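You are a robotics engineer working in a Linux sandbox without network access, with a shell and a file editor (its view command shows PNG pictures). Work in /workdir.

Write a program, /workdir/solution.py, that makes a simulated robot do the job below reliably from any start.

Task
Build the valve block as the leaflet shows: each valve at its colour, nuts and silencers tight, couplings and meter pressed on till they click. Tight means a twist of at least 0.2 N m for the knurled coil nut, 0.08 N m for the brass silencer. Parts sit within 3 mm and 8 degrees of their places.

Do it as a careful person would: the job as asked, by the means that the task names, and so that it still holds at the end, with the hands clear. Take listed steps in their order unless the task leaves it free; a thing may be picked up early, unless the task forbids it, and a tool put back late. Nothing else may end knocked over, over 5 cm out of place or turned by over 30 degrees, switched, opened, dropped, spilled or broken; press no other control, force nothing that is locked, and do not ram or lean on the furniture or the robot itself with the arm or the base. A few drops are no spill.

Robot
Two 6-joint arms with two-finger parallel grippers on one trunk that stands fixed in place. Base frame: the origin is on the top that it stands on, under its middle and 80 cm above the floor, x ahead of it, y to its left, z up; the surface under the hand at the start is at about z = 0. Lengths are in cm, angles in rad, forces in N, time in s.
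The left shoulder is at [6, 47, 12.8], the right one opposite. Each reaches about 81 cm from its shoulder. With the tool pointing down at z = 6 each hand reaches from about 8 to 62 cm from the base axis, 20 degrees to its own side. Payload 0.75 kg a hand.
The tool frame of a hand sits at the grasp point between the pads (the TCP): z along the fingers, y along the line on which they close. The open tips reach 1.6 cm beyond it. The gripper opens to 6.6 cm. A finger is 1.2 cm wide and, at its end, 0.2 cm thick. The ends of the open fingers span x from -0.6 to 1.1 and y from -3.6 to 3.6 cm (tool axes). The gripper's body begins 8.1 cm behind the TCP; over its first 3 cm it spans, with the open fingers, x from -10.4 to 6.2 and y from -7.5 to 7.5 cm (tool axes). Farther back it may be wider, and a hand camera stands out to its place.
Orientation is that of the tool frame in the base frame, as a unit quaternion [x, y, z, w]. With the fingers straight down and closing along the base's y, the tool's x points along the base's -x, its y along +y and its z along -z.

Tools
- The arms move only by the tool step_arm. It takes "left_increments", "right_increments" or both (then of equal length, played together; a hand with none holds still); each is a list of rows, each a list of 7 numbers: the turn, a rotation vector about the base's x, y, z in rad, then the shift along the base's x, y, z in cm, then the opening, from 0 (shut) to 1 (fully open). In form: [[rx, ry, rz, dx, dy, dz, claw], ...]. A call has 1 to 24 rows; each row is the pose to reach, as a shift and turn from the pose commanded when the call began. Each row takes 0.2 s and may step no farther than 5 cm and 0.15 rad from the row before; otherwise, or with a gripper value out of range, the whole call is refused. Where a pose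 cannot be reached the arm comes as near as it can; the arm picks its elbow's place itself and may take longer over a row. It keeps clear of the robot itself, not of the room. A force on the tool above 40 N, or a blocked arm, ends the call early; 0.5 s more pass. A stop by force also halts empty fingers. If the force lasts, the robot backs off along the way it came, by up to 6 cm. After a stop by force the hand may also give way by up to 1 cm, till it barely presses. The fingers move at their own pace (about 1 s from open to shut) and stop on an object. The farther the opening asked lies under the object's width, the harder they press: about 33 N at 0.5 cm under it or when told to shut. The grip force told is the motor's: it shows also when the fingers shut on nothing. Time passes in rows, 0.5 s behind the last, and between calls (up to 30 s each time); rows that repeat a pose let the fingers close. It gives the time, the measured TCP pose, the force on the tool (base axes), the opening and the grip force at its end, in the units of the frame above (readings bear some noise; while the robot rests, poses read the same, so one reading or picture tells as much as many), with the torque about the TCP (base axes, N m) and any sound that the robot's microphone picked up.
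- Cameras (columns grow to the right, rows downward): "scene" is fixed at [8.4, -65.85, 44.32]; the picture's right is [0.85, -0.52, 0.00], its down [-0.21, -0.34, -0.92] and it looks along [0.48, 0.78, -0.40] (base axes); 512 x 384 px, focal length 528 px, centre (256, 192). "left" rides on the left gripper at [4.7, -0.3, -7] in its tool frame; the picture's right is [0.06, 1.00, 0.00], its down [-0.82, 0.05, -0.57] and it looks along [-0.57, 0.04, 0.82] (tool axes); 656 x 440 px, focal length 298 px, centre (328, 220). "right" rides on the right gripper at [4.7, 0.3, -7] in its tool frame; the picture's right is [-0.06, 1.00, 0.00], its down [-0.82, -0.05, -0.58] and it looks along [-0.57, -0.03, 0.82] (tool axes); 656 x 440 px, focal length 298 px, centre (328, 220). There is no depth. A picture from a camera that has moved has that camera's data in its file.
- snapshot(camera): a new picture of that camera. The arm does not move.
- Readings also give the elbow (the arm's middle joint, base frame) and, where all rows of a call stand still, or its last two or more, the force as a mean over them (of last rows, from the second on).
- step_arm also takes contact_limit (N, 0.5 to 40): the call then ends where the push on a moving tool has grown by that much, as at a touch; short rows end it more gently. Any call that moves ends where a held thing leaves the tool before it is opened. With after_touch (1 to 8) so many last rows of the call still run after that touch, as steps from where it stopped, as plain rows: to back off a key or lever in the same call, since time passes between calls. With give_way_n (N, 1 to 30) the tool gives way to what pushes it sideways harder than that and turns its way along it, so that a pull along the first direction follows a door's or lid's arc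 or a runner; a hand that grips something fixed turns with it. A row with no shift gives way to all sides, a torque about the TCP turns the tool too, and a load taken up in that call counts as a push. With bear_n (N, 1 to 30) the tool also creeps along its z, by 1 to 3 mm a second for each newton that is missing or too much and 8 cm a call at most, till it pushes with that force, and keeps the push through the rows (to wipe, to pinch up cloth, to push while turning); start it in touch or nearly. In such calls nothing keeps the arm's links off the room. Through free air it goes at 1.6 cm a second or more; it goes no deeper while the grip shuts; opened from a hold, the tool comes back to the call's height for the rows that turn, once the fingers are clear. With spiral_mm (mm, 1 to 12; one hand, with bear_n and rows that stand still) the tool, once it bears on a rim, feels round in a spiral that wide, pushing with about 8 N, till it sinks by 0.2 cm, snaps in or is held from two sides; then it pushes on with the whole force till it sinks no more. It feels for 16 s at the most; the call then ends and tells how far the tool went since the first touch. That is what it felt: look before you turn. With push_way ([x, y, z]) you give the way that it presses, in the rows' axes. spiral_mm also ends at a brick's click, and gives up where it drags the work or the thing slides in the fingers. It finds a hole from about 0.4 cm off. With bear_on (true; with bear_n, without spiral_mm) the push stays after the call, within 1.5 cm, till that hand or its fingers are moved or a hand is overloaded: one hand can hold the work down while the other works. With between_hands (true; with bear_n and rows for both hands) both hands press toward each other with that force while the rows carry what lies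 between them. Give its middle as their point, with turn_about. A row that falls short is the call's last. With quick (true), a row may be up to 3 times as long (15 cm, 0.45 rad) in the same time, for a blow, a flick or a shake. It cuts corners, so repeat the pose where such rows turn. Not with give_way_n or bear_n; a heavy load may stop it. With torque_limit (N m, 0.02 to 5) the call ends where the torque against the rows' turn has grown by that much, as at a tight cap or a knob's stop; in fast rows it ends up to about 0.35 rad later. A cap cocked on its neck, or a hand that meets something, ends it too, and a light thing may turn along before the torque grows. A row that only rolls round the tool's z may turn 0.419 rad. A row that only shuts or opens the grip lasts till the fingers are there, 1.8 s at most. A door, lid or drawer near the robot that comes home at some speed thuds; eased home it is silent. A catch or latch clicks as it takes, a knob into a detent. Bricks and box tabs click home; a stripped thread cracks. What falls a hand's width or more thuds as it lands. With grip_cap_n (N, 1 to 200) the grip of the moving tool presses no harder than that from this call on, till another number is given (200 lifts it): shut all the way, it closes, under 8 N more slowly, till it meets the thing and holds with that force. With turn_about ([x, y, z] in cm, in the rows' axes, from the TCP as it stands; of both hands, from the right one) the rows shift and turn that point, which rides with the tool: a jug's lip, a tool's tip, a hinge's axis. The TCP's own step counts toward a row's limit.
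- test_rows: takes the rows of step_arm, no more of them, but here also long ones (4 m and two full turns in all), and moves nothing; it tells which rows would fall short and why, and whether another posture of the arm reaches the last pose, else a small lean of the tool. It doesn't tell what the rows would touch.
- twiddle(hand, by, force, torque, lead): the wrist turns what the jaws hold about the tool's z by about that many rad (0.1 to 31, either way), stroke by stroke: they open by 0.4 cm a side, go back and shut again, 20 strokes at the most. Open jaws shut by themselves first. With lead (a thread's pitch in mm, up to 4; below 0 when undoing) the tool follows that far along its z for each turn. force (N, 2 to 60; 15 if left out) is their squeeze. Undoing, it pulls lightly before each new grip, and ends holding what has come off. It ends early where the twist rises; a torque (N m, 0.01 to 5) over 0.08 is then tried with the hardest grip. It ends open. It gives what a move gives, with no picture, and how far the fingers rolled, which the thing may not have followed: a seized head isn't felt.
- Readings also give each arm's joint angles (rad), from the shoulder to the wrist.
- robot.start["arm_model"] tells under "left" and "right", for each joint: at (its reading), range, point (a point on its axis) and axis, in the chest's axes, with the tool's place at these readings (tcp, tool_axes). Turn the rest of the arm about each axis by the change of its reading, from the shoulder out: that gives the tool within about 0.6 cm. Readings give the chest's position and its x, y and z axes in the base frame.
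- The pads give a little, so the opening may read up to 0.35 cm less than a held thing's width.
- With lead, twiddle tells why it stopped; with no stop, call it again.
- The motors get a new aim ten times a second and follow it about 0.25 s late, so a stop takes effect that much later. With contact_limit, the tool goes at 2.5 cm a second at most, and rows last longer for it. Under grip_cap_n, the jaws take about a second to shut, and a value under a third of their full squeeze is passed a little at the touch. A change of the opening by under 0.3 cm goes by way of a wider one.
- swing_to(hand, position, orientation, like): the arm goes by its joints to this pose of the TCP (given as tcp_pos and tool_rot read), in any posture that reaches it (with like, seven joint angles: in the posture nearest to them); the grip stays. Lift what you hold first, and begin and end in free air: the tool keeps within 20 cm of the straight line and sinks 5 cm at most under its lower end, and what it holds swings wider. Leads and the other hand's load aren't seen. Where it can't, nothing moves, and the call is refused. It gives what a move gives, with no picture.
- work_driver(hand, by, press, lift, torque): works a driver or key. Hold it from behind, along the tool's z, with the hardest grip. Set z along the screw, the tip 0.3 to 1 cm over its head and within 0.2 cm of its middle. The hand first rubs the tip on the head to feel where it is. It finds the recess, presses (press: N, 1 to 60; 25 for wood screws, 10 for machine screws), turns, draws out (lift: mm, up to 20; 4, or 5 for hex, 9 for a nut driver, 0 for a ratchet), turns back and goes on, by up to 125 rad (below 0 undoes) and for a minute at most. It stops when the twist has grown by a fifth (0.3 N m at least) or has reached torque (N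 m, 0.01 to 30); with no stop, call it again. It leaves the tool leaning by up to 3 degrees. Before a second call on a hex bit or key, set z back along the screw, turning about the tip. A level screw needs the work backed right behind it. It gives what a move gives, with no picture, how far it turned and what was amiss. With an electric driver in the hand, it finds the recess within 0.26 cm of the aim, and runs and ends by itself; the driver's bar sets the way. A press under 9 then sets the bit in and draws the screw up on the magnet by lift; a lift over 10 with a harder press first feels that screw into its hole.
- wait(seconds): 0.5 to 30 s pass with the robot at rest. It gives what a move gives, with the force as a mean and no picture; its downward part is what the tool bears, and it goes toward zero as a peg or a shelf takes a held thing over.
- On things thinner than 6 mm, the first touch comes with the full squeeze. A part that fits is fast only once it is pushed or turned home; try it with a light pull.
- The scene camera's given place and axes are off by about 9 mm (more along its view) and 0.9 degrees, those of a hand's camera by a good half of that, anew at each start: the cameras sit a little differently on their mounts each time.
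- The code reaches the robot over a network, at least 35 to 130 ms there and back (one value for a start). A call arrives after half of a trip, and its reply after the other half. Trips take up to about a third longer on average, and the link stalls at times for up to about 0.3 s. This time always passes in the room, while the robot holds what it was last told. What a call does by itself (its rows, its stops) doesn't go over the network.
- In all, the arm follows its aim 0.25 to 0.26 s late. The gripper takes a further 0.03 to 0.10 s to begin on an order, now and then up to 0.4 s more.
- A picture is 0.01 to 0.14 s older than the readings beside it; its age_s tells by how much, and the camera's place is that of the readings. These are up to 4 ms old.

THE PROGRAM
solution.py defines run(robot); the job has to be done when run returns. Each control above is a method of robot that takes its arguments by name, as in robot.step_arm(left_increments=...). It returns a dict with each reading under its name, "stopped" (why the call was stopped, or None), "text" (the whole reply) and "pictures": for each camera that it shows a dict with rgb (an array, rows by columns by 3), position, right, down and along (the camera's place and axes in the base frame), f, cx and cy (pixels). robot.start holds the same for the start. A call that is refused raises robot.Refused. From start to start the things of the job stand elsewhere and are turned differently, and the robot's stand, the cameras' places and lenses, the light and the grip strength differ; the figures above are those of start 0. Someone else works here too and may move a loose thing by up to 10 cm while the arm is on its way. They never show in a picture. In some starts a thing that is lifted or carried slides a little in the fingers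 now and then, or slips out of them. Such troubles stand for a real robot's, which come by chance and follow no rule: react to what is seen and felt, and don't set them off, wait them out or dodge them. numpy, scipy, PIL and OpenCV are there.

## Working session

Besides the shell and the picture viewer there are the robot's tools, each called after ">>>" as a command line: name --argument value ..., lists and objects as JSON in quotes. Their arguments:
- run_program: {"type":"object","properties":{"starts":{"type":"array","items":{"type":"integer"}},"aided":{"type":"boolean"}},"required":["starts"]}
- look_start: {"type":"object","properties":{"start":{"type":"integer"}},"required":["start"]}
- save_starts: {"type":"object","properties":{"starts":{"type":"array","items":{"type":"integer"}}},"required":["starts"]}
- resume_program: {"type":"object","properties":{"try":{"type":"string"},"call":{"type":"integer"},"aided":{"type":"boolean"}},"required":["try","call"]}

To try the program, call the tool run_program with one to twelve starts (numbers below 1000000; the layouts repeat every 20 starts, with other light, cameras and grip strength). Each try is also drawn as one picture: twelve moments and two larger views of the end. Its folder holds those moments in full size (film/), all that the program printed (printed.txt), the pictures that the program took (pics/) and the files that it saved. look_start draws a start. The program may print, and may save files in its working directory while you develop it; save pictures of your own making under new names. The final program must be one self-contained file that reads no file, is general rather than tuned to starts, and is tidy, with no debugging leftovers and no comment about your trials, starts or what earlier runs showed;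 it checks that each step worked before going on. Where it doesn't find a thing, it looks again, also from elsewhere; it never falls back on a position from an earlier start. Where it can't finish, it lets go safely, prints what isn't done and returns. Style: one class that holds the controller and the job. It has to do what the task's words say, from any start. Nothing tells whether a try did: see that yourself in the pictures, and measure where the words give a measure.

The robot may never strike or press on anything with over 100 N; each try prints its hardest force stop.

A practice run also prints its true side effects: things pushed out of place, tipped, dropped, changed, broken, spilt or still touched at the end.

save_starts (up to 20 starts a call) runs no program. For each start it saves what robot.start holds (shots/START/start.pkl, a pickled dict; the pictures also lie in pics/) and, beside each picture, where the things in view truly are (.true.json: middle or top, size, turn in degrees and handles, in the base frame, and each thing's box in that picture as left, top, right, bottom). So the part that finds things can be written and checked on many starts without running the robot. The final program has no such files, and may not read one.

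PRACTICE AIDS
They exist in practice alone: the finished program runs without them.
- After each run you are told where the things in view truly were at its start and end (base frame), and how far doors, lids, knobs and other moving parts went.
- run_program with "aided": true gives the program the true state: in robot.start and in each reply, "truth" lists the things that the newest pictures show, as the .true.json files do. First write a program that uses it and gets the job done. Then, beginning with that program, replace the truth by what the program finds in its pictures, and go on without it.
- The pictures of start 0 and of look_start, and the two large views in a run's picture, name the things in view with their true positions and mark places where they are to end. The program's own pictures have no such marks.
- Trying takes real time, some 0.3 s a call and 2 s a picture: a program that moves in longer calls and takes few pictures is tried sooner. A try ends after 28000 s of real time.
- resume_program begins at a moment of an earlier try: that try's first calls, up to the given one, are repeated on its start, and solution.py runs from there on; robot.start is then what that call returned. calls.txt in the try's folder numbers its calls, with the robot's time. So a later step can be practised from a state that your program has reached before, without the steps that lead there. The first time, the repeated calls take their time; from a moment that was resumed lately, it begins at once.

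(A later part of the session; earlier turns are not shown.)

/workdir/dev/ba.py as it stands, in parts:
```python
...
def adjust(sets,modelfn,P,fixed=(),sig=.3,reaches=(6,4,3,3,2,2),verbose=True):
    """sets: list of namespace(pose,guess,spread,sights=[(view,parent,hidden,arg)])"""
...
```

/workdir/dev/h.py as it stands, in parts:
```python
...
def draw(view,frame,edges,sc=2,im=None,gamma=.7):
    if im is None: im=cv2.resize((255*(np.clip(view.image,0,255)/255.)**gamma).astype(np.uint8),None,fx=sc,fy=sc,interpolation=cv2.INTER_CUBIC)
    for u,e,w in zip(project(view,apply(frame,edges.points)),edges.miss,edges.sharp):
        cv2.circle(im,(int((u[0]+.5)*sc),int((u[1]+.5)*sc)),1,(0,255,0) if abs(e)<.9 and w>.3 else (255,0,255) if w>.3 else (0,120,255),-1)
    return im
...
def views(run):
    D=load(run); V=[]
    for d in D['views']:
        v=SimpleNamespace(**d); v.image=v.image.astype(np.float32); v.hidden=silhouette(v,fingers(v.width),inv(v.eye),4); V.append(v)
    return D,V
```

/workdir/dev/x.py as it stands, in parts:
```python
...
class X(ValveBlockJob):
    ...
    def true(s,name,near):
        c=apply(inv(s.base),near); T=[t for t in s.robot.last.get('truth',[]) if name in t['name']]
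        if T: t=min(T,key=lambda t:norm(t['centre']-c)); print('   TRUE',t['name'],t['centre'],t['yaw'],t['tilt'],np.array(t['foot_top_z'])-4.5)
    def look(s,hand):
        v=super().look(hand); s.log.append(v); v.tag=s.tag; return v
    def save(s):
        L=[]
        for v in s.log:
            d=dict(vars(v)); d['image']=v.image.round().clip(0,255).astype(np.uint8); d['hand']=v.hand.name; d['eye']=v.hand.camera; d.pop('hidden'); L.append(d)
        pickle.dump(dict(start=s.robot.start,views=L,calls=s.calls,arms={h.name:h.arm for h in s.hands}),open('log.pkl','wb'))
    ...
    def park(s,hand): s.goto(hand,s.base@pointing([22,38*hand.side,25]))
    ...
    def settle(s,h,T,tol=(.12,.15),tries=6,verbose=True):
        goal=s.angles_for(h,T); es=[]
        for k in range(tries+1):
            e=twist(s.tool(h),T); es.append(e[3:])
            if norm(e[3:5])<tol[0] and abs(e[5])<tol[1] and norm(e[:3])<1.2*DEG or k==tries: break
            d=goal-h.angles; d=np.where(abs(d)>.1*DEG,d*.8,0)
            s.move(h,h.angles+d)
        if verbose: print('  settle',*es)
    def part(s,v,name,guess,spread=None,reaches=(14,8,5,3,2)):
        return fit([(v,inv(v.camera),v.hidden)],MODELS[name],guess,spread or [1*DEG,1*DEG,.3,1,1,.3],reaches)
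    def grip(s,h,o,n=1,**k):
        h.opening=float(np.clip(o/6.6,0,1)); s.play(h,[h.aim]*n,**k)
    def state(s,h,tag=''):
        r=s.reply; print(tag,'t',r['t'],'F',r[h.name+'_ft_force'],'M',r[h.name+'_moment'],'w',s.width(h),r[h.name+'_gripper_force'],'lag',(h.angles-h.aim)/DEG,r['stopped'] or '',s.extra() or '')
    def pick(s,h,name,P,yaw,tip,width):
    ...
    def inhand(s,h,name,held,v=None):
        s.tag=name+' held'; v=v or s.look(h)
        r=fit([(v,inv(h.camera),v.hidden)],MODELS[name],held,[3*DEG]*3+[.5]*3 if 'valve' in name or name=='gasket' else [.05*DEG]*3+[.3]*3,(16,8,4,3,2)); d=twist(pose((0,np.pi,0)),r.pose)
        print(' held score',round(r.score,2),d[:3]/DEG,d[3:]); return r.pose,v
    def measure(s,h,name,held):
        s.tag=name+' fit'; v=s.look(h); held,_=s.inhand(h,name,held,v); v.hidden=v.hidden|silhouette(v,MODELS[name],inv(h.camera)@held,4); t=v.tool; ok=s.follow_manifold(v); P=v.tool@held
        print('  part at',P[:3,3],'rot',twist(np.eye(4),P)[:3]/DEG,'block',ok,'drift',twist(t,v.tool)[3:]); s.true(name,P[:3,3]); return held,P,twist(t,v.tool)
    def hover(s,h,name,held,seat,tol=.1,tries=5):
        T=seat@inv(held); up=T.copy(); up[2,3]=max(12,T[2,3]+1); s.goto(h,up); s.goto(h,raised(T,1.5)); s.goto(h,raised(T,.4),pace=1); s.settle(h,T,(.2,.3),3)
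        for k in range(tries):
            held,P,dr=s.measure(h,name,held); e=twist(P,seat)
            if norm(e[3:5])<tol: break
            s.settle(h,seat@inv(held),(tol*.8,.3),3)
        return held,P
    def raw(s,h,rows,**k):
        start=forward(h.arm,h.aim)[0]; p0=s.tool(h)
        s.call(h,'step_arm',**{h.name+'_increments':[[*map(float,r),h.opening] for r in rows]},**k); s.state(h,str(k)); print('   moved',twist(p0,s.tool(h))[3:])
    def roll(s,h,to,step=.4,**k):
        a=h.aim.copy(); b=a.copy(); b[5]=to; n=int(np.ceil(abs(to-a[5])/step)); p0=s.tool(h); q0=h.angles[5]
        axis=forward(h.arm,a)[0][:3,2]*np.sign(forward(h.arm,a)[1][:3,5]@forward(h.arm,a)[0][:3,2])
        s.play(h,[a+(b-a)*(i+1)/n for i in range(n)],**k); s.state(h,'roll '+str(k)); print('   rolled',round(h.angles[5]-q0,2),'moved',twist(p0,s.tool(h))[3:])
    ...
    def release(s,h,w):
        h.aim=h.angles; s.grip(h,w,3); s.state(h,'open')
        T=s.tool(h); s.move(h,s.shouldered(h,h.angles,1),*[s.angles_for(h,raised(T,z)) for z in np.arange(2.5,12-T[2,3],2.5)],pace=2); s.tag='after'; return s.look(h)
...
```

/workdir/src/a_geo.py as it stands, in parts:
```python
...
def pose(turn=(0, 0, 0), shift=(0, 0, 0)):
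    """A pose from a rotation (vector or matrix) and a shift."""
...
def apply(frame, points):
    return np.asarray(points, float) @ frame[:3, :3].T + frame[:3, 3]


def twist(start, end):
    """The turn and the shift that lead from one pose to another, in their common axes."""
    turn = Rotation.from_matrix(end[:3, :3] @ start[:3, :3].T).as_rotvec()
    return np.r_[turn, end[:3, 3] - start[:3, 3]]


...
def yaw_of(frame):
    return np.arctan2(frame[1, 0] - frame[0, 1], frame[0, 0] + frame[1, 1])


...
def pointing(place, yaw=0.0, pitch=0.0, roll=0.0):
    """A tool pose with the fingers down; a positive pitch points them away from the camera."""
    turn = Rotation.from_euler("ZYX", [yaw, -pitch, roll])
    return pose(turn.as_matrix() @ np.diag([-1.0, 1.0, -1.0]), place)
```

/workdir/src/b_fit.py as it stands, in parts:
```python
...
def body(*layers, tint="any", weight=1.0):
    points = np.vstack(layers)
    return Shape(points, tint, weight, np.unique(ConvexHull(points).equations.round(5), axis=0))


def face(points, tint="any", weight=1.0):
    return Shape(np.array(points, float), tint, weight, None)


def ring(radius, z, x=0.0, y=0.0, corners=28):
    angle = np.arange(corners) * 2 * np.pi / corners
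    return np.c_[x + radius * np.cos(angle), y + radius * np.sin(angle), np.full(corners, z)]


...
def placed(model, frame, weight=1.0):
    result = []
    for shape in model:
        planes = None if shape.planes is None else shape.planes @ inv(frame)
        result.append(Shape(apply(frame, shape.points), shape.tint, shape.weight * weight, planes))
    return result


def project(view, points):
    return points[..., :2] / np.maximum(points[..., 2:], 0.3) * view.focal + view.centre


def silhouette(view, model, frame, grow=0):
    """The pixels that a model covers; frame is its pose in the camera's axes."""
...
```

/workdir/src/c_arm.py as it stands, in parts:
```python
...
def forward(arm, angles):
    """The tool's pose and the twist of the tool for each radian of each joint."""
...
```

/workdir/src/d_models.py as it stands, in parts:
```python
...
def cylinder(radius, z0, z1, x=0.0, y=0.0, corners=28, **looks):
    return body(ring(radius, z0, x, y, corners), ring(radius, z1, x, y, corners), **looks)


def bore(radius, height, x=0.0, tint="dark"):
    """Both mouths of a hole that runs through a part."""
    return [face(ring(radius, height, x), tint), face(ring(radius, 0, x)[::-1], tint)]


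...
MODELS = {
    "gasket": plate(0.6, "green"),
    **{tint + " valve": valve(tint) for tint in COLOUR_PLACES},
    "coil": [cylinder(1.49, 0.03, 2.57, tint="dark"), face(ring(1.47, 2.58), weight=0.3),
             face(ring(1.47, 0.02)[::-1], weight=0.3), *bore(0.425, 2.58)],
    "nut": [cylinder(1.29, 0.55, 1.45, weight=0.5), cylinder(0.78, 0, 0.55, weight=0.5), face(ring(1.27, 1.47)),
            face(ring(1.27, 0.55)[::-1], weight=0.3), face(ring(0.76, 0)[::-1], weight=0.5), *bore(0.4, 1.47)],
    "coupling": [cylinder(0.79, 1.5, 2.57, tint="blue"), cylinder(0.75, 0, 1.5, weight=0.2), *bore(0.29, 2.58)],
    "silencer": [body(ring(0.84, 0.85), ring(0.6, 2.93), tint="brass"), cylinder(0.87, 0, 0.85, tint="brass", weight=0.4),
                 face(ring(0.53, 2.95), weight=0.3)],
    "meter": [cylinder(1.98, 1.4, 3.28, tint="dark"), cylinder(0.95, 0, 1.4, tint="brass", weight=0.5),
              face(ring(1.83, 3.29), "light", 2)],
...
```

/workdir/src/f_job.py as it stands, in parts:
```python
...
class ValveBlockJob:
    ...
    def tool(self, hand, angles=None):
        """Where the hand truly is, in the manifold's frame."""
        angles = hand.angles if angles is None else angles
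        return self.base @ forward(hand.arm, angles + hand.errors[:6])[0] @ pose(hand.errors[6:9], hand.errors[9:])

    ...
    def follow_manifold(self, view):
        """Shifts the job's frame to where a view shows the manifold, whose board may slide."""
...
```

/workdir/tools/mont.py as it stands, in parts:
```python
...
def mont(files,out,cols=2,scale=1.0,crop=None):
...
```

>>> resume_program --try "012_start29" --call 134 --aided true

```text
start 29: the program ran to its end; ended at 307 s after 106 calls; force stops 0; side effects: none; picture: runs/013_start29/film.png
truly, at the start (base frame, cm): valve gasket middle [42.1, 26.0, 3.3], turned -90.0 degrees; blue valve middle [29.2, 22.4, 3.6], turned 127.0 degrees; solenoid coil middle [51.8, -3.9, 2.7], turned 2.0 degrees; valve gasket middle [42.1, 19.5, 3.3], turned -90.0 degrees; yellow valve middle [36.1, 32.8, 2.7], turned -155.0 degrees; solenoid coil middle [45.2, 2.0, 3.6], turned 57.0 degrees; valve gasket middle [42.1, 13.0, 3.3], turned -90.0 degrees; red valve middle [20.7, 27.9, 3.6], turned -161.0 degrees; solenoid coil middle [50.9, -26.2, 2.7], turned -126.0 degrees; knurled coil nut middle [43.2, -17.4, 3.0], turned -58.0 degrees; outlet coupling middle [38.1, -11.5, 3.6], turned -57.0 degrees; knurled coil nut middle [43.9, -22.3, 3.0], turned 159.0 degrees; outlet coupling middle [31.2, -20.6, 3.6], turned 120.0 degrees; knurled coil nut middle [39.6, -27.9, 3.0], turned 90.0 degrees; outlet coupling middle [35.0, -27.1, 3.6], turned -90.0 degrees; brass silencer middle [24.2, -22.2, 3.8], turned -109.0 degrees
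truly, at the end (base frame, cm): valve gasket middle [42.3, 26.4, 3.3], turned -90.0 degrees; blue valve middle [29.4, 22.8, 3.6], turned 127.0 degrees; solenoid coil middle [51.9, -3.7, 2.7], turned 2.0 degrees; valve gasket middle [30.2, 0.0, 4.8], turned -93.0 degrees; yellow valve middle [30.2, 0.0, 6.4], turned -93.0 degrees; solenoid coil middle [45.4, 2.4, 3.6], turned 57.0 degrees; valve gasket middle [42.3, 13.4, 3.3], turned -90.0 degrees; red valve middle [21.0, 28.4, 3.6], turned -161.0 degrees; solenoid coil middle [30.2, 0.0, 9.0], turned -128.0 degrees; knurled coil nut middle [30.2, -0.1, 11.0], turned -66.0 degrees; outlet coupling middle [38.3, -11.1, 3.6], turned -58.0 degrees; knurled coil nut middle [44.0, -21.9, 3.0], turned 159.0 degrees; outlet coupling middle [31.3, -20.2, 3.6], turned 120.0 degrees; brass silencer middle [24.3, -21.8, 3.8], turned -109.0 degrees; brass silencer middle [25.6, -28.0, 3.8], turned 92.0 degrees; pressure meter middle [35.7, 18.9, 3.9], turned -90.0 degrees
[-0.01 -0.01  5.75] 0.73
   TRUE knurled coil nut [30.2, -0.1, 11.0] -54.0 0 [5.8 7.3]
roll {} t 295.8 F [2.6, 7.4, 3.2] M [-0.07, 0.13, 0.15] w 2.41 27.9 lag [ 0.03 -0.02  0.04 -0.06 -0.   -2.12]  
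   rolled 0.04 moved [-0.16 -0.04 -0.  ]
   block True drift [ 0.01 -0.    0.  ] tool [ 0.09 -0.12  7.48] axis [-1.79  0.56] nut [-0.01 -0.01  5.74] 0.72
   TRUE knurled coil nut [30.2, -0.1, 11.0] -56.0 0 [5.8 7.3]
roll {} t 297.1 F [-4.0, -7.4, -0.7] M [0.29, -0.02, 0.18] w 2.41 28.2 lag [ 0.05 -0.01  0.01 -0.12  0.03 -2.21]  
   rolled 0.04 moved [-0.15 -0.05  0.01]
   block True drift [-0.02  0.01 -0.01] tool [ 0.07 -0.13  7.48] axis [-1.61  0.62] nut [-0.01 -0.01  5.74] 0.69
   TRUE knurled coil nut [30.2, -0.1, 11.0] -58.0 0 [5.8 7.3]
roll {} t 298.6 F [-3.0, -8.5, 0.2] M [0.31, -0.08, 0.21] w 2.41 28.2 lag [ 0.17  0.   -0.02 -0.41  0.05 -2.15]  
   rolled 0.04 moved [-0.16 -0.02  0.  ]
   block True drift [ 0.   -0.    0.01] tool [ 0.06 -0.13  7.49] axis [-1.42  0.47] nut [-0.01 -0.01  5.75] 0.67
   TRUE knurled coil nut [30.2, -0.1, 11.0] -61.0 0 [5.8 7.3]
roll {} t 299.9 F [3.4, 7.2, 3.1] M [-0.16, 0.12, 0.25] w 2.41 28.3 lag [ 0.11  0.02 -0.04 -0.24  0.08 -2.4 ]  
   rolled 0.04 moved [-0.16 -0.02 -0.01]
   block True drift [0.01 0.   0.  ] tool [ 0.06 -0.13  7.49] axis [-1.5   0.57] nut [-0.01 -0.01  5.74] 0.65
   TRUE knurled coil nut [30.2, -0.1, 11.0] -62.0 0 [5.8 7.3]
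roll {} t 301.3 F [-1.8, -0.6, 0.1] M [0.12, 0.02, 0.24] w 2.41 27.7 lag [ 0.19  0.03 -0.06 -0.41  0.12 -2.24]  
   rolled 0.04 moved [-0.15 -0.02  0.01]
   block True drift [-0.02  0.   -0.01] tool [ 0.04 -0.13  7.5 ] axis [-1.27  0.49] nut [-0.01 -0.    5.75] 0.64
   TRUE knurled coil nut [30.2, -0.1, 11.0] -64.0 0 [5.8 7.3]
roll {} t 302.8 F [-5.7, -12.6, -1.2] M [0.32, -0.25, 0.26] w 2.41 27.6 lag [ 0.21  0.15 -0.28 -0.47  0.35 -2.36]  
   rolled 0.04 moved [-0.16 -0.02 -0.01]
   block True drift [ 0.06 -0.    0.01] tool [ 0.05 -0.14  7.49] axis [-1.36  0.5 ] nut [-0.01 -0.01  5.72] 0.66
   TRUE knurled coil nut [30.2, -0.1, 11.0] -65.0 0 [5.8 7.3]
roll {} t 304.1 F [6.1, 11.0, 7.5] M [-0.3, 0.08, 0.29] w 2.43 28.1 lag [ 0.24  0.18 -0.32 -0.52  0.38 -2.72]  
   rolled 0.03 moved [-0.13 -0.   -0.  ]
   block True drift [-0.04  0.    0.03] tool [ 0.04 -0.13  7.5 ] axis [-1.3   0.46] nut [-0.01 -0.01  5.74] 0.67
   TRUE knurled coil nut [30.2, -0.1, 11.0] -66.0 0 [5.8 7.3]
open t 305.7 F [-1.0, -1.1, -1.7] M [0.24, -0.01, 0.0] w 4.43 0.0 lag [ 0.14 -0.16  0.26 -0.01 -0.13  2.19]
```

```bash
cd /workdir; cut -c1-260 runs/013_start29/printed.txt | head -120
```

```text
[ 1.13  0.63  0.97 -0.03  1.48  0.98] [[-3.05  3.05]
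 [-1.82  1.22]
 [ 0.03  3.11]
 [-3.05  3.05]
 [-1.83  2.2 ]
 [-3.05  3.05]]
roll {'torque_limit': 0.15} t 189.2 F [-4.3, -9.2, -8.3] M [0.39, -0.04, 0.04] w 2.48 27.4 lag [ 0.41  1.48 -2.58 -1.2   2.37  0.12]  
   rolled 1.93 moved [ 0.02 -0.   -0.04]
   block True drift [ 0.05 -0.11 -0.07] tool [0.04 0.01 8.35] axis [-0.31 -1.43] nut [-0.   -0.    6.47] 0.35
   TRUE knurled coil nut [30.0, -0.1, 11.7] -159.0 0 [6.5 8. ]
roll {} t 193.9 F [-0.7, -1.9, 1.4] M [-0.16, 0.13, -0.04] w 3.78 0.1 lag [ 0.29  2.13 -4.34 -0.92  4.44  0.64]  
   rolled -5.8 moved [0.05 0.15 0.27]
   block True drift [-0.11 -0.03  0.15] tool [-0.08 -0.07  8.85] axis [-0.51 -1.85] nut [ 0.   -0.    6.56] 0.66
   TRUE knurled coil nut [30.0, -0.1, 11.7] -159.0 0 [6.5 8. ]
  settle [ 0.08  0.07 -0.29] [0.16 0.18 1.06] [ 0.02 -0.06  0.41] [ 0.04 -0.07  0.29] [0.08 0.02 0.22]
shut t 198.7 F [5.0, 10.5, 0.5] M [-0.16, -0.07, -0.04] w 2.47 27.7 lag [ 0.29  3.4  -4.   -0.93  4.11  0.45]  
roll {'torque_limit': 0.15} t 204.0 F [-6.8, -14.5, -8.9] M [0.35, -0.13, 0.04] w 2.41 28.1 lag [ 0.64  2.21 -2.15 -1.47  2.95  0.47]  
   rolled 5.81 moved [-0.22 -0.18  0.11]
   block True drift [ 0.23  0.26 -0.21] tool [0.07 0.09 8.28] axis [-0.69  0.15] nut [ 0.   -0.    6.39] 0.35
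   TRUE knurled coil nut [29.9, -0.3, 11.7] -120.0 1 [6.4 8. ]
roll {} t 209.0 F [3.7, 7.5, 4.5] M [-0.17, 0.13, -0.04] w 3.82 0.1 lag [ 0.27  2.25 -4.38 -0.84  4.36  0.94]  
   rolled -5.79 moved [-0.02  0.2   0.82]
   block True drift [-0.19 -0.02  0.21] tool [0.09 0.31 9.62] axis [0.16 1.42] nut [ 0.   -0.01  6.47] 0.67
   TRUE knurled coil nut [30.0, -0.3, 11.6] -107.0 0 [6.4 7.9]
  settle [-0.09 -0.31 -1.15] [ 0.04  0.14 -0.1 ] [-0.03  0.24 -0.02] [-0.03  0.08  0.09] [ 0.02 -0.03  0.01]
shut t 213.4 F [-5.0, -11.3, -0.1] M [0.26, 0.05, 0.08] w 2.45 28.2 lag [ 0.24  1.56 -3.45 -1.05  4.08  0.2 ]  
roll {'torque_limit': 0.15} t 218.9 F [-4.7, -11.2, -0.2] M [0.18, -0.18, 0.05] w 2.41 28.3 lag [ 0.55  1.4  -2.8  -1.63  3.34  0.22]  
   rolled 5.79 moved [-0.04  0.06 -0.19]
   block True drift [ 0.01 -0.18 -0.2 ] tool [ 0.05 -0.04  8.12] axis [-0.26 -0.02] nut [-0.    0.    6.26] 0.42
   TRUE knurled coil nut [30.1, -0.1, 11.5] -88.0 0 [6.3 7.8]
roll {} t 223.6 F [3.3, 7.3, 2.8] M [-0.15, 0.14, -0.01] w 3.82 0.1 lag [ 0.26  2.18 -4.08 -0.81  4.04  0.83]  
   rolled -5.79 moved [ 0.08  0.2  -0.05]
   block True drift [-0.1  -0.02  0.18] tool [0.03 0.14 8.24] axis [-0.24  0.33] nut [ 0.01 -0.01  6.34] 0.65
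   TRUE knurled coil nut [30.1, -0.1, 11.5] -89.0 0 [6.3 7.8]
  settle [-0.03 -0.14  0.1 ] [0.06 0.04 0.16]
shut t 225.8 F [-1.4, -3.3, -0.3] M [0.25, -0.18, 0.03] w 2.41 27.8 lag [ 0.32  2.78 -4.36 -1.02  4.23  0.4 ]  
roll {'torque_limit': 0.15} t 230.4 F [-5.3, -11.4, -3.6] M [0.31, -0.17, 0.02] w 2.41 28.5 lag [ 0.57  1.83 -2.45 -1.42  2.62  0.19]  
   rolled 5.8 moved [-0.11 -0.08 -0.12]
   block True drift [ 0.15  0.12 -0.18] tool [0.07 0.06 7.92] axis [0.05 0.27] nut [-0.    0.    6.14] 0.39
   TRUE knurled coil nut [30.0, -0.2, 11.4] -60.0 0 [6.2 7.7]
roll {} t 235.3 F [1.4, 3.1, 1.8] M [-0.04, 0.08, 0.0] w 3.82 0.1 lag [ 0.25  2.2  -4.28 -0.9   4.34  0.67]  
   rolled -5.8 moved [0.12 0.09 0.48]
   block True drift [-0.11 -0.02  0.19] tool [0.12 0.06 8.68] axis [0.11 0.39] nut [ 0.   -0.    6.22] 0.67
   TRUE knurled coil nut [30.0, -0.2, 11.4] -60.0 0 [6.2 7.7]
  settle [-0.12 -0.06 -0.45] [ 0.08  0.08 -0.2 ] [0.08 0.02 0.4 ] [0.12 0.03 0.52] [-0.    0.08  0.51]
shut t 239.6 F [2.4, 3.7, 1.2] M [-0.03, -0.16, -0.02] w 2.41 27.8 lag [ 0.22  3.13 -3.72 -0.91  4.12  0.59]  
roll {'torque_limit': 0.15} t 244.2 F [-4.3, -9.8, -7.6] M [0.14, -0.19, 0.05] w 2.41 28.1 lag [ 0.6   2.11 -1.98 -1.46  2.83  0.  ]  
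   rolled 5.79 moved [-0.19 -0.11  0.03]
   block True drift [ 0.16  0.11 -0.21] tool [0.05 0.04 7.57] axis [-0.56 -0.  ] nut [ 0.   -0.    6.05] 0.42
   TRUE knurled coil nut [29.9, -0.3, 11.3] -29.0 0 [6.1 7.6]
roll {} t 248.9 F [-0.7, -3.1, 1.5] M [-0.14, 0.13, 0.02] w 3.82 0.0 lag [ 0.21  2.03 -4.22 -0.63  4.46  0.63]  
   rolled -5.79 moved [-0.02  0.17  1.  ]
   block True drift [-0.15 -0.01  0.22] tool [0.05 0.26 9.03] axis [0.1  1.11] nut [ 0.   -0.    6.11] 0.71
   TRUE knurled coil nut [30.0, -0.3, 11.3] -29.0 0 [6.  7.5]
  settle [-0.05 -0.26 -0.92] [-0.03  0.02  0.01]
shut t 250.9 F [1.6, 5.3, 7.3] M [-0.27, 0.18, -0.02] w 2.41 28.4 lag [ 0.17  1.86 -4.47 -0.68  4.46  0.39]  
roll {'torque_limit': 0.15} t 255.5 F [-3.3, -8.6, 0.2] M [0.19, -0.23, 0.03] w 2.41 28.1 lag [ 0.6   1.15 -2.86 -1.53  2.8   0.3 ]  
   rolled 5.8 moved [-0.07  0.02 -0.19]
   block True drift [ 0.06 -0.03 -0.17] tool [0.06 0.08 7.57] axis [0.34 0.31] nut [-0.    0.    5.93] 0.44
   TRUE knurled coil nut [30.0, -0.3, 11.2] 0.0 0 [5.9 7.4]
roll {} t 260.2 F [-2.6, -5.0, -0.5] M [0.17, 0.01, 0.01] w 3.82 0.1 lag [ 0.23  1.95 -4.02 -0.88  4.24  0.73]  
   rolled -5.8 moved [ 0.07 -0.08 -0.12]
   block True drift [-0.09 -0.01  0.14] tool [ 0.03 -0.05  7.58] axis [-0.06 -0.26] nut [ 0.   -0.01  5.98] 0.66
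   TRUE knurled coil nut [30.0, -0.3, 11.2] 0.0 0 [5.9 7.4]
  settle [-0.03  0.05  0.4 ] [0.17 0.03 0.29] [0.17 0.02 0.27] [-0.03  0.04  0.03]
shut t 263.8 F [1.1, 2.3, -0.7] M [-0.07, 0.05, 0.0] w 2.41 27.9 lag [ 0.33  2.51 -3.42 -1.19  4.    0.46]  
roll {'torque_limit': 0.15} t 278.1 F [-5.6, -13.0, -5.1] M [0.25, -0.19, 0.06] w 2.41 27.8 lag [ 0.51  1.94 -2.33 -1.44  2.87 -0.08]  
   rolled 5.78 moved [-0.05  0.03 -0.05]
   block True drift [ 0.02 -0.01 -0.15] tool [0.06 0.08 7.79] axis [0.25 0.29] nut [ 0.   -0.    5.77] 0.41
   TRUE knurled coil nut [30.1, -0.2, 11.1] 30.0 0 [5.8 7.3]
roll {} t 282.8 F [0.8, 0.1, 2.2] M [-0.13, 0.16, -0.02] w 3.82 0.1 lag [ 0.17  2.2  -4.59 -0.78  4.85  0.59]  
   rolled -5.8 moved [0.1  0.08 0.92]
   block True drift [-0.11  0.02  0.14] tool [0.11 0.21 8.86] axis [0.33 0.77] nut [-0.   -0.    5.85] 0.74
   TRUE knurled coil nut [30.1, -0.2, 11.1] 30.0 0 [5.8 7.3]
  settle [-0.11 -0.21 -1.02] [0.12 0.04 0.48] [0.19 0.14 0.59] [0.16 0.   0.41] [ 0.09 -0.04  0.29]
shut t 287.2 F [0.4, 1.6, -0.5] M [-0.08, 0.0, -0.08] w 2.41 28.1 lag [ 0.41  3.07 -3.49 -0.84  4.32  0.47]  
roll {'torque_limit': 0.15} t 293.0 F [4.3, 6.3, 4.0] M [-0.21, 0.16, -0.16] w 2.41 28.2 lag [0. 0. 0. 0. 0. 0.] stopped in row 14 (right hand): the torque grew by the amount asked; the commanded pose is now the measured one 
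   rolled 1.49 moved [ 0.1  -0.07  0.03]
   block True drift [-0.15 -0.05 -0.1 ] tool [ 0.09 -0.12  7.48] axis [-1.88  0.59] nut [-0.01 -0.01  5.74] 0.73
   TRUE knurled coil nut [30.2, -0.1, 11.0] -54.0 0 [5.8 7.3]
CHECKPOINT nut_down 213
roll {} t 294.4 F [4.1, 8.5, 3.4] M [-0.14, 0.19, 0.13] w 2.41 28.3 lag [ 0.    0.   -0.   -0.01  0.   -1.93]  
   rolled 0.01 moved [-0.14 -0.03 -0.01]
   block True drift [-0.01 -0.01  0.02] tool [ 0.09 -0.12  7.49] axis [-1.82  0.58] nut [-0.01 -0.01  5.75] 0.73
   TRUE knurled coil nut [30.2, -0.1, 11.0] -54.0 0 [5.8 7.3]
roll {} t 295.8 F [2.6, 7.4, 3.2] M [-0.07, 0.13, 0.15] w 2.41 27.9 lag [ 0.03 -0.02  0.04 -0.06 -0.   -2.12]  
   rolled 0.04 moved [-0.16 -0.04 -0.  ]
   block True drift [ 0.01 -0.    0.  ] tool [ 0.09 -0.12  7.48] axis [-1.79  0.56] nut [-0.01 -0.01  5.74] 0.72
   TRUE knurled coil nut [30.2, -0.1, 11.0] -56.0 0 [5.8 7.3]
roll {} t 297.1 F [-4.0, -7.4, -0.7] M [0.29, -0.02, 0.18] w 2.41 28.2 lag [ 0.05 -0.01  0.01 -0.12  0.03 -2.21]  
   rolled 0.04 moved [-0.15 -0.05  0.01]
   block True drift [-0.02  0.01 -0.01] tool [ 0.07 -0.13  7.48] axis [-1.61  0.62] nut [-0.01 -0.01  5.74] 0.69
   TRUE knurled coil nut [30.2, -0.1, 11.0] -58.0 0 [5.8 7.3]
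roll {} t 298.6 F [-3.0, -8.5, 0.2] M [0.31, -0.08, 0.21] w 2.41 28.2 lag [ 0.17  0.   -0.02 -0.41  0.05 -2.15]  
   rolled 0.04 moved [-0.16 -0.02  0.  ]
   block True drift [ 0.   -0.    0.01] tool [ 0.06 -0.13  7.49] axis [-1.42  0.47] nut [-0.01 -0.01  5.75] 0.67
   TRUE knurled coil nut [30.2, -0.1, 11.0] -61.0 0 [5.8 7.3]
roll {} t 299.9 F [3.4, 7.2, 3.1] M [-0.16, 0.12, 0.25] w 2.41 28.3 lag [ 0.11  0.02 -0.04 -0.24  0.08 -2.4 ]  
   rolled 0.04 moved [-0.16 -0.02 -0.01]
   block True drift [0.01 0.   0.  ] tool [ 0.06 -0.13  7.49] axis [-1.5   0.57] nut [-0.01 -0.01  5.74] 0.65
   TRUE knurled coil nut [30.2, -0.1, 11.0] -62.0 0 [5.8 7.3]
roll {} t 301.3 F [-1.8, -0.6, 0.1] M [0.12, 0.02, 0.24] w 2.41 27.7 lag [ 0.19  0.03 -0.06 -0.41  0.12 -2.24]  
   rolled 0.04 moved [-0.15 -0.02  0.01]
   block True drift [-0.02  0.   -0.01] tool [ 0.04 -0.13  7.5 ] axis [-1.27  0.49] nut [-0.01 -0.    5.75] 0.64
   TRUE knurled coil nut [30.2, -0.1, 11.0] -64.0 0 [5.8 7.3]
roll {} t 302.8 F [-5.7, -12.6, -1.2] M [0.32, -0.25, 0.26] w 2.41 27.6 lag [ 0.21  0.15 -0.28 -0.47  0.35 -2.36]  
   rolled 0.04 moved [-0.16 -0.02 -0.01]
   block True drift [ 0.06 -0.    0.01] tool [ 0.05 -0.14  7.49] axis [-1.36  0.5 ] nut [-0.01 -0.01  5.72] 0.66
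   TRUE knurled coil nut [30.2, -0.1, 11.0] -65.0 0 [5.8 7.3]
roll {} t 304.1 F [6.1, 11.0, 7.5] M [-0.3, 0.08, 0.29] w 2.43 28.1 lag [ 0.24  0.18 -0.32 -0.52  0.38 -2.72]  
   rolled 0.03 moved [-0.13 -0.   -0.  ]
   block True drift [-0.04  0.    0.03] tool [ 0.04 -0.13  7.5 ] axis [-1.3   0.46] nut [-0.01 -0.01  5.74] 0.67
   TRUE knurled coil nut [30.2, -0.1, 11.0] -66.0 0 [5.8 7.3]
open t 305.7 F [-1.0, -1.1, -1.7] M [0.24, -0.01, 0.0] w 4.43 0.0 lag [ 0.14 -0.16  0.26 -0.01 -0.13  2.19]  
```

```bash
cd /workdir; cat > tools/n1.py <<'E'
import sys; sys.path.insert(0,'/workdir/dev')
from ba import *
D,V=views('013_start29'); arm=D['arms']['right']
y0=None
for v in V:
    B=v.tool@inv(forward(arm,v.angles)[0]); print(round(yaw_of(inv(B))/DEG,1),end=' ')
print()
def nutm(P,arg=None):
    return [cylinder(P['rb'],P['z0'],P['z1'],weight=.5),cylinder(.78,0,.55,weight=0),face(ring(P['rt'],1.47)),face(ring(P['rh'],1.47))]
th=np.cumsum([1.93,5.81,5.79,5.8,5.79,5.8,5.78]); zs=5.8+(th[-1]+1.3-th)*.125/2/np.pi; print(zs,len(V))
sets=[]
for i in range(14):
    v=V[i]; g=at(z=zs[i//2]); sets.append(SimpleNamespace(pose=g,guess=g,spread=[1e-3]*3+[.01,.01,.003],sights=[(v,inv(v.camera),v.hidden,None)]))
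P=adjust(sets,nutm,dict(rb=1.29,z0=.55,z1=1.4,rt=1.24,rh=.45),verbose=False)
print([s.pose[:3,3]-s.guess[:3,3] for s in sets][:4])
ims=[draw(s.sights[0][0],s.sights[0][1]@s.pose,s.edges[0],4)[400:1100,1000:1650] for s in sets[2:8]]
mont(ims,'/tmp/a.png',3,.8)
E
python3 tools/n1.py
```

```text
3.1 3.1 2.6 2.6 2.6 2.7 2.5 2.5 2.3 2.2 2.3 2.3 2.0 1.9 1.5 1.5 1.6 1.6 1.5 1.5 1.5 1.6 1.5 1.3 
[6.52 6.4  6.29 6.17 6.06 5.94 5.83] 24
{'rb': 1.283, 'z0': 0.556, 'z1': 1.463, 'rt': 1.269, 'rh': 0.48}
sd {'rb': 0.005, 'z0': 0.016, 'z1': 0.01, 'rt': 0.002, 'rh': 0.003}
[array([ 0.01,  0.01, -0.  ]), array([-0.01, -0.02,  0.  ]), array([ 0.01,  0.01, -0.  ]), array([-0.01, -0.02,  0.  ])]
```

View /tmp/a.png

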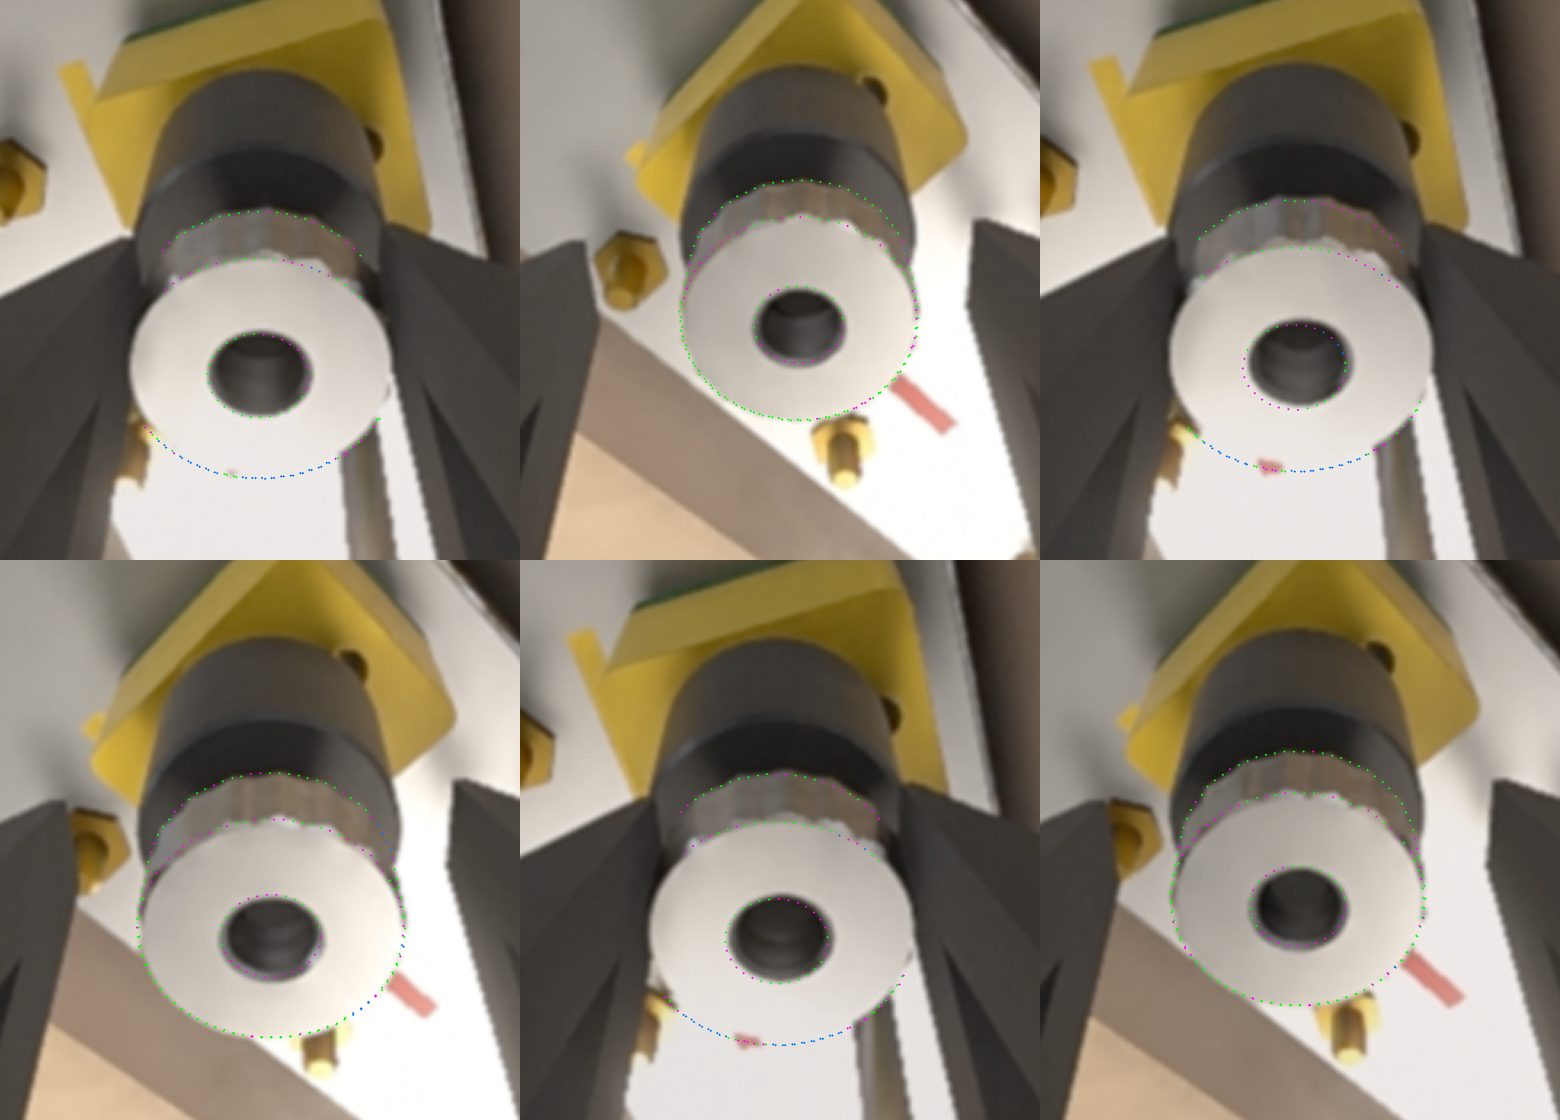

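```bash
cd /workdir; cat > tools/n2.py <<'E'
import sys; sys.path.insert(0,'/workdir/dev')
from ba import *
D,V=views('011_start29')
def sil(P,arg=None):
    return [body(ring(P['r0'],P['zh']),ring(P['r1'],2.8),ring(P['r2'],2.95),tint='brass'),cylinder(P['rh'],0,P['zh'],corners=6,tint='brass'),face(ring(P['rh'],P['zh'],corners=6),weight=.3),face(ring(P['r2'],2.95),weight=.3)]
P=dict(r0=.8,zh=.8,r1=.66,r2=.55,rh=.93)
sets=[]
for idx,g in(([59],at(-5.8,-22.2,-2.2)),([60],at(-5.8,-22.2,-2.2)),([65],at(-4.1,-11.8,.3)),([66],at(-4.1,-11.8,.3)),([68],at(-4.1,-11.8,.3))):
    S=[(V[i],inv(V[i].camera),V[i].hidden) for i in idx]
    R=[fit(S,sil(P),g@at(dx,dy,0,y*DEG),[1e-3,1e-3,.3,1,1,.01],(14,8,4,2)) for y in(0,20,40) for dx in(-.7,0,.7) for dy in(-1.2,-.6,0,.6)]; r=max(R,key=lambda r:r.score); print(round(r.score,2),r.pose[:3,3])
    sets.append(SimpleNamespace(pose=r.pose,guess=r.pose,spread=[1e-3,1e-3,.3,1,1,.01],sights=[(*x,None) for x in S]))
P=adjust(sets,sil,P,verbose=False)
def crop(s):
    v,pa=s.sights[0][:2]; u=project(v,apply(pa@s.pose,[0,0,1.5])).astype(int)*4; return draw(v,pa@s.pose,s.edges[0],4)[max(u[1]-250,0):u[1]+250,u[0]-200:u[0]+200]
mont([crop(s) for s in sets],'/tmp/a.png',5,.9)
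E
python3 tools/n2.py
```

```text
0.51 [ -5.99 -22.33  -2.2 ]
0.47 [ -5.94 -22.31  -2.2 ]
0.59 [ -4.   -11.69   0.3 ]
0.57 [ -3.65 -11.21   0.3 ]
0.58 [ -3.84 -11.33   0.3 ]
{'r0': 0.835, 'zh': 0.903, 'r1': 0.632, 'r2': 0.537, 'rh': 0.929}
sd {'r0': 0.007, 'zh': 0.018, 'r1': 0.006, 'r2': 0.007, 'rh': 0.007}
```

View /tmp/a.png

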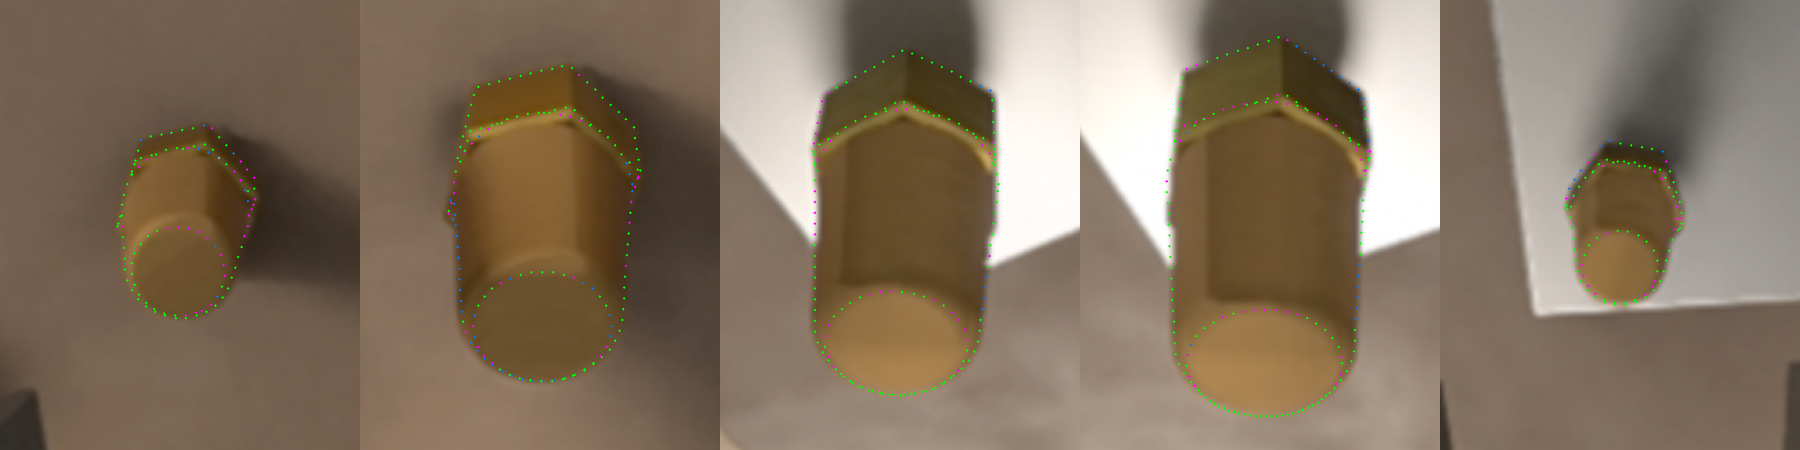

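```bash
cd /workdir; python3 - <<'E'
s=open('src/d_models.py').read()
a=s.index('    "nut":'); b=s.index('    "coupling":')
s=s[:a]+'''    "nut": [cylinder(1.28, 0.55, 1.46, weight=0.5), cylinder(0.78, 0, 0.55, weight=0.5), face(ring(1.265, 1.47)),
            face(ring(1.27, 0.55)[::-1], weight=0.3), face(ring(0.76, 0)[::-1], weight=0.5), *bore(0.45, 1.47, tint="any")],
'''+s[b:]
a=s.index('    "silencer":'); b=s.index('    "meter":')
s=s[:a]+'''    "silencer": [body(ring(0.83, 0.9), ring(0.635, 2.8), ring(0.54, 2.95), tint="brass"),
                 cylinder(0.93, 0, 0.9, corners=6, tint="brass"), face(ring(0.93, 0.9, corners=6), weight=0.3)],
'''+s[b:]
open('src/d_models.py','w').write(s)
s=open('dev/x.py').read()
s=s.replace("[.05*DEG]*3+[.3]*3,(16","[.05*DEG]*2+[.3,.3,.3,.004],(16")
s=s.replace("spread or [1*DEG,1*DEG,.3,1,1,.3],reaches)","spread or [.1*DEG,.1*DEG,.3,1,1,.01],reaches)")
open('dev/x.py','w').write(s)
E
cat > solution.py <<'E'
import sys; sys.path.insert(0,'/workdir/dev')
from x import *
def run(robot):
    s=X(robot,'/workdir/runs/012_start29/stack.pkl'); L,h=s.hands
    s.scene=s.scene+placed(MODELS['gasket'],at())+placed(MODELS['yellow valve'],at(z=.6))+placed(MODELS['coil'],at(z=3.2))
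    def bear(h,name,held,f,sp=0):
        s.raw(h,[[0]*6]*(2 if sp else 8),bear_n=f,**({'spiral_mm':sp} if sp else {})); h.aim=h.angles; print('   keys',[k for k in s.reply if not k.startswith(('left','right'))]); return s.measure(h,name,held)
    def see(h,name,g):
        s.tag='screw'; v=s.look(h); hid=v.hidden; v.hidden=hid|silhouette(v,MODELS[name],inv(v.camera)@g,6); t=v.tool; ok=s.follow_manifold(v); v.hidden=hid
        r=max([fit([(v,inv(v.camera),v.hidden)],MODELS[name],g@at(yaw=y),[1e-3,1e-3,.3,.01,.01,.3],(8,4,2)) for y in (0,.35,.7)],key=lambda r:r.score)
        print('   block',ok,'drift',twist(t,v.tool)[3:],'tool',v.tool[:3,3],'axis',v.tool[:2,2]/DEG,name,r.pose[:3,3],round(r.score,2)); s.true(name,g[:3,3]); return r.pose[2,3]
    try:
        for (x,y),Y in(((8.1,-11.5),0),((1.2,-20.6),-6)):
            held=s.pick(h,'coupling',at(x,y,-2.2),0,1.0,1.6)
            held,P=s.hover(h,'coupling',held,at(-4.6,Y,1.42+.4),tries=3)
            bear(h,'coupling',held,6 if Y==0 else 20,4)
            for f in((10,15,20,28) if Y==0 else ()): bear(h,'coupling',held,f)
            s.release(h,3); see(h,'coupling',at(-4.6,Y,.3))
        held=s.pick(h,'silencer',at(-5.8,-22.2,-2.2),0,.5,1.8)
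        held,P=s.hover(h,'silencer',held,at(-4.1,-11.8,.81+.4),tries=3)
        held,P,_=bear(h,'silencer',held,5,3); z=.35
        for k in range(6):
            s.roll(h,2.9,step=.12,torque_limit=.07); stop=s.reply['stopped']; z=see(h,'silencer',at(-4.1,-11.8,z))
            if stop: break
            s.grip(h,3.); s.roll(h,-2.9); z=see(h,'silencer',at(-4.1,-11.8,z))
            T=s.tool(h); T=pointing([-4.1,-11.8,z+.9+1.55],yaw_of(T@pose((0,np.pi,0)))); s.settle(h,T,(.08,.3),4); s.grip(h,0); s.state(h,'shut')
        for k in range(8):
            if h.aim[5]>2.95: break
            s.roll(h,h.aim[5]+.05,step=.025); see(h,'silencer',at(-4.1,-11.8,z))
            if abs(s.reply['right_moment'][2])>.3: break
        s.release(h,3); s.park(h); h=L
        held=s.pick(h,'meter',at(5.7,18.7,-2.2),-90*DEG,1.7,4.0)
        held,P=s.hover(h,'meter',held,at(-1.5,11.8,1.42+.4),tries=3)
        bear(h,'meter',held,6,4)
        for f in(10,15,20,28): bear(h,'meter',held,f)
        s.release(h,5.5); see(h,'meter',at(-1.5,11.8,.3))
    finally: s.save()
E
grep CHECK runs/012_start29/printed.txt
```

```text
CHECKPOINT gasket_hover 59
CHECKPOINT valve_hover 84
CHECKPOINT coil_hover 105
CHECKPOINT stack 110
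CHECKPOINT nut_hover 132
CHECKPOINT nut_on 134
CHECKPOINT nut_down 147
```

>>> resume_program --try "012_start29" --call 110 --aided true

```text
start 29: the program ran to its end; ended at 341 s after 146 calls; force stops 0; side effects: none; picture: runs/014_start29/film.png
truly, at the start (base frame, cm): valve gasket middle [42.1, 26.0, 3.3], turned -90.0 degrees; blue valve middle [29.2, 22.4, 3.6], turned 127.0 degrees; solenoid coil middle [51.8, -3.9, 2.7], turned 2.0 degrees; valve gasket middle [42.1, 19.5, 3.3], turned -90.0 degrees; yellow valve middle [36.1, 32.8, 2.7], turned -155.0 degrees; solenoid coil middle [45.2, 2.0, 3.6], turned 57.0 degrees; valve gasket middle [42.1, 13.0, 3.3], turned -90.0 degrees; red valve middle [20.7, 27.9, 3.6], turned -161.0 degrees; solenoid coil middle [50.9, -26.2, 2.7], turned -126.0 degrees; knurled coil nut middle [43.2, -17.4, 3.0], turned -58.0 degrees; outlet coupling middle [38.1, -11.5, 3.6], turned -57.0 degrees; knurled coil nut middle [43.9, -22.3, 3.0], turned 159.0 degrees; outlet coupling middle [31.2, -20.6, 3.6], turned 120.0 degrees; knurled coil nut middle [39.6, -27.9, 3.0], turned 90.0 degrees; outlet coupling middle [35.0, -27.1, 3.6], turned -90.0 degrees; brass silencer middle [24.2, -22.2, 3.8], turned -109.0 degrees
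truly, at the end (base frame, cm): valve gasket middle [42.4, 26.2, 3.3], turned -90.0 degrees; blue valve middle [29.5, 22.6, 3.6], turned 127.0 degrees; solenoid coil middle [51.9, -3.8, 2.7], turned 2.0 degrees; valve gasket middle [30.3, 0.3, 4.8], turned -91.0 degrees; yellow valve middle [30.3, 0.3, 6.4], turned -91.0 degrees; solenoid coil middle [45.5, 2.2, 3.6], turned 57.0 degrees; valve gasket middle [42.4, 13.2, 3.3], turned -90.0 degrees; red valve middle [21.1, 28.2, 3.6], turned -161.0 degrees; solenoid coil middle [30.2, 0.3, 9.0], turned -126.0 degrees; knurled coil nut middle [43.4, -17.2, 3.0], turned -58.0 degrees; outlet coupling middle [25.7, 0.4, 6.1], turned -66.0 degrees; knurled coil nut middle [44.1, -22.1, 3.0], turned 159.0 degrees; outlet coupling middle [25.6, -5.6, 6.1], turned 126.0 degrees; knurled coil nut middle [39.8, -27.7, 3.0], turned 90.0 degrees; outlet coupling middle [35.2, -26.9, 3.6], turned -90.0 degrees; brass silencer middle [26.0, -11.4, 6.4], turned -164.0 degrees
2  0.06]
  settle [ 0.06 -0.13  0.23] [ 0.01 -0.07  0.17]
{'bear_n': 6, 'spiral_mm': 4} t 327.3 F [3.4, -4.6, 6.6] M [0.39, 0.43, -0.01] w 3.8 27.9 lag [-0.62  1.81 -0.19  1.23 -0.32 -0.87] stopped in row 2 (left hand): it sank and bears again, or is held from two sides; the commanded pose is now the measured one ['the left tool went since the first touch: [0.02, 0.0, -0.1]', 'heard: snap']
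   moved [ 0.12 -0.18 -1.3 ]
   keys ['stopped', 'text', 't', 'the left tool went since the first touch', 'chest position', 'chest axes', 'heard', 'stopped in row 2 (left hand)', 'truth', 'pictures']
 held score 0.74 [ -0.11   0.1  -91.99] [-0.05  0.01  3.35]
  part at [-1.53 11.78  0.32] rot [0.82 1.05 0.56] block True drift [-0.02  0.   -0.01]
{'bear_n': 10} t 329.6 F [0.6, -0.1, 13.5] M [0.36, 0.44, 0.0] w 3.8 28.0 lag [ 0.04 -0.28  0.46 -0.12 -0.74  0.1 ]  
   moved [ 0.08 -0.05 -0.  ]
   keys ['stopped', 'text', 't', 'chest position', 'chest axes', 'truth', 'pictures']
 held score 0.7 [ -0.12   0.11 -92.5 ] [-0.06  0.01  3.35]
  part at [-1.52 11.75  0.34] rot [0.42 0.74 1.13] block True drift [-0.02  0.02  0.02]
{'bear_n': 15} t 332.0 F [-1.4, 2.4, 15.7] M [0.35, 0.42, 0.06] w 3.8 27.9 lag [-0.05 -0.27  0.45  0.13 -0.79 -0.09]  
   moved [ 0.09 -0.08 -0.02]
   keys ['stopped', 'text', 't', 'chest position', 'chest axes', 'truth', 'pictures']
 held score 0.63 [ -0.1    0.11 -89.28] [-0.05  0.02  3.35]
  part at [-1.48 11.72  0.29] rot [-0.3   0.35 -2.09] block True drift [-0.03  0.05 -0.01]
{'bear_n': 20} t 334.4 F [-4.1, 5.4, 20.6] M [0.36, 0.34, 0.05] w 3.8 27.7 lag [ 0.04 -0.07  0.15 -0.07 -0.42  0.08]  
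   moved [ 0.09 -0.09  0.  ]
   keys ['stopped', 'text', 't', 'chest position', 'chest axes', 'truth', 'pictures']
 held score 0.56 [ -0.11   0.09 -98.83] [-0.04  0.01  3.35]
  part at [-1.48 11.71  0.28] rot [-0.58  0.16  7.5 ] block True drift [-0.04  0.06 -0.02]
{'bear_n': 28} t 336.7 F [-6.1, 8.9, 29.4] M [0.31, 0.38, 0.02] w 3.8 28.5 lag [ 0.04  0.03  0.56  0.07 -1.41  0.03]  
   moved [ 0.11 -0.19 -0.28]
   keys ['stopped', 'text', 't', 'chest position', 'chest axes', 'truth', 'pictures']
 held score 0.54 [ -0.09   0.09 -93.96] [-0.15  0.02  3.34]
  part at [-1.46 11.46  0.02] rot [-1.34 -0.32  2.59] block True drift [-0.06  0.09  0.03]
open t 338.3 F [-0.5, -0.9, 5.6] M [0.23, 0.33, 0.0] w 5.51 0.1 lag [-0.08  1.95  0.58 -0.11 -1.18  0.04]  
   block True drift [-0.04  0.14 -0.05] tool [-1.78 12.53 10.19] axis [-1.04  0.69] meter [-1.52 11.82  0.2 ] 0.95
```

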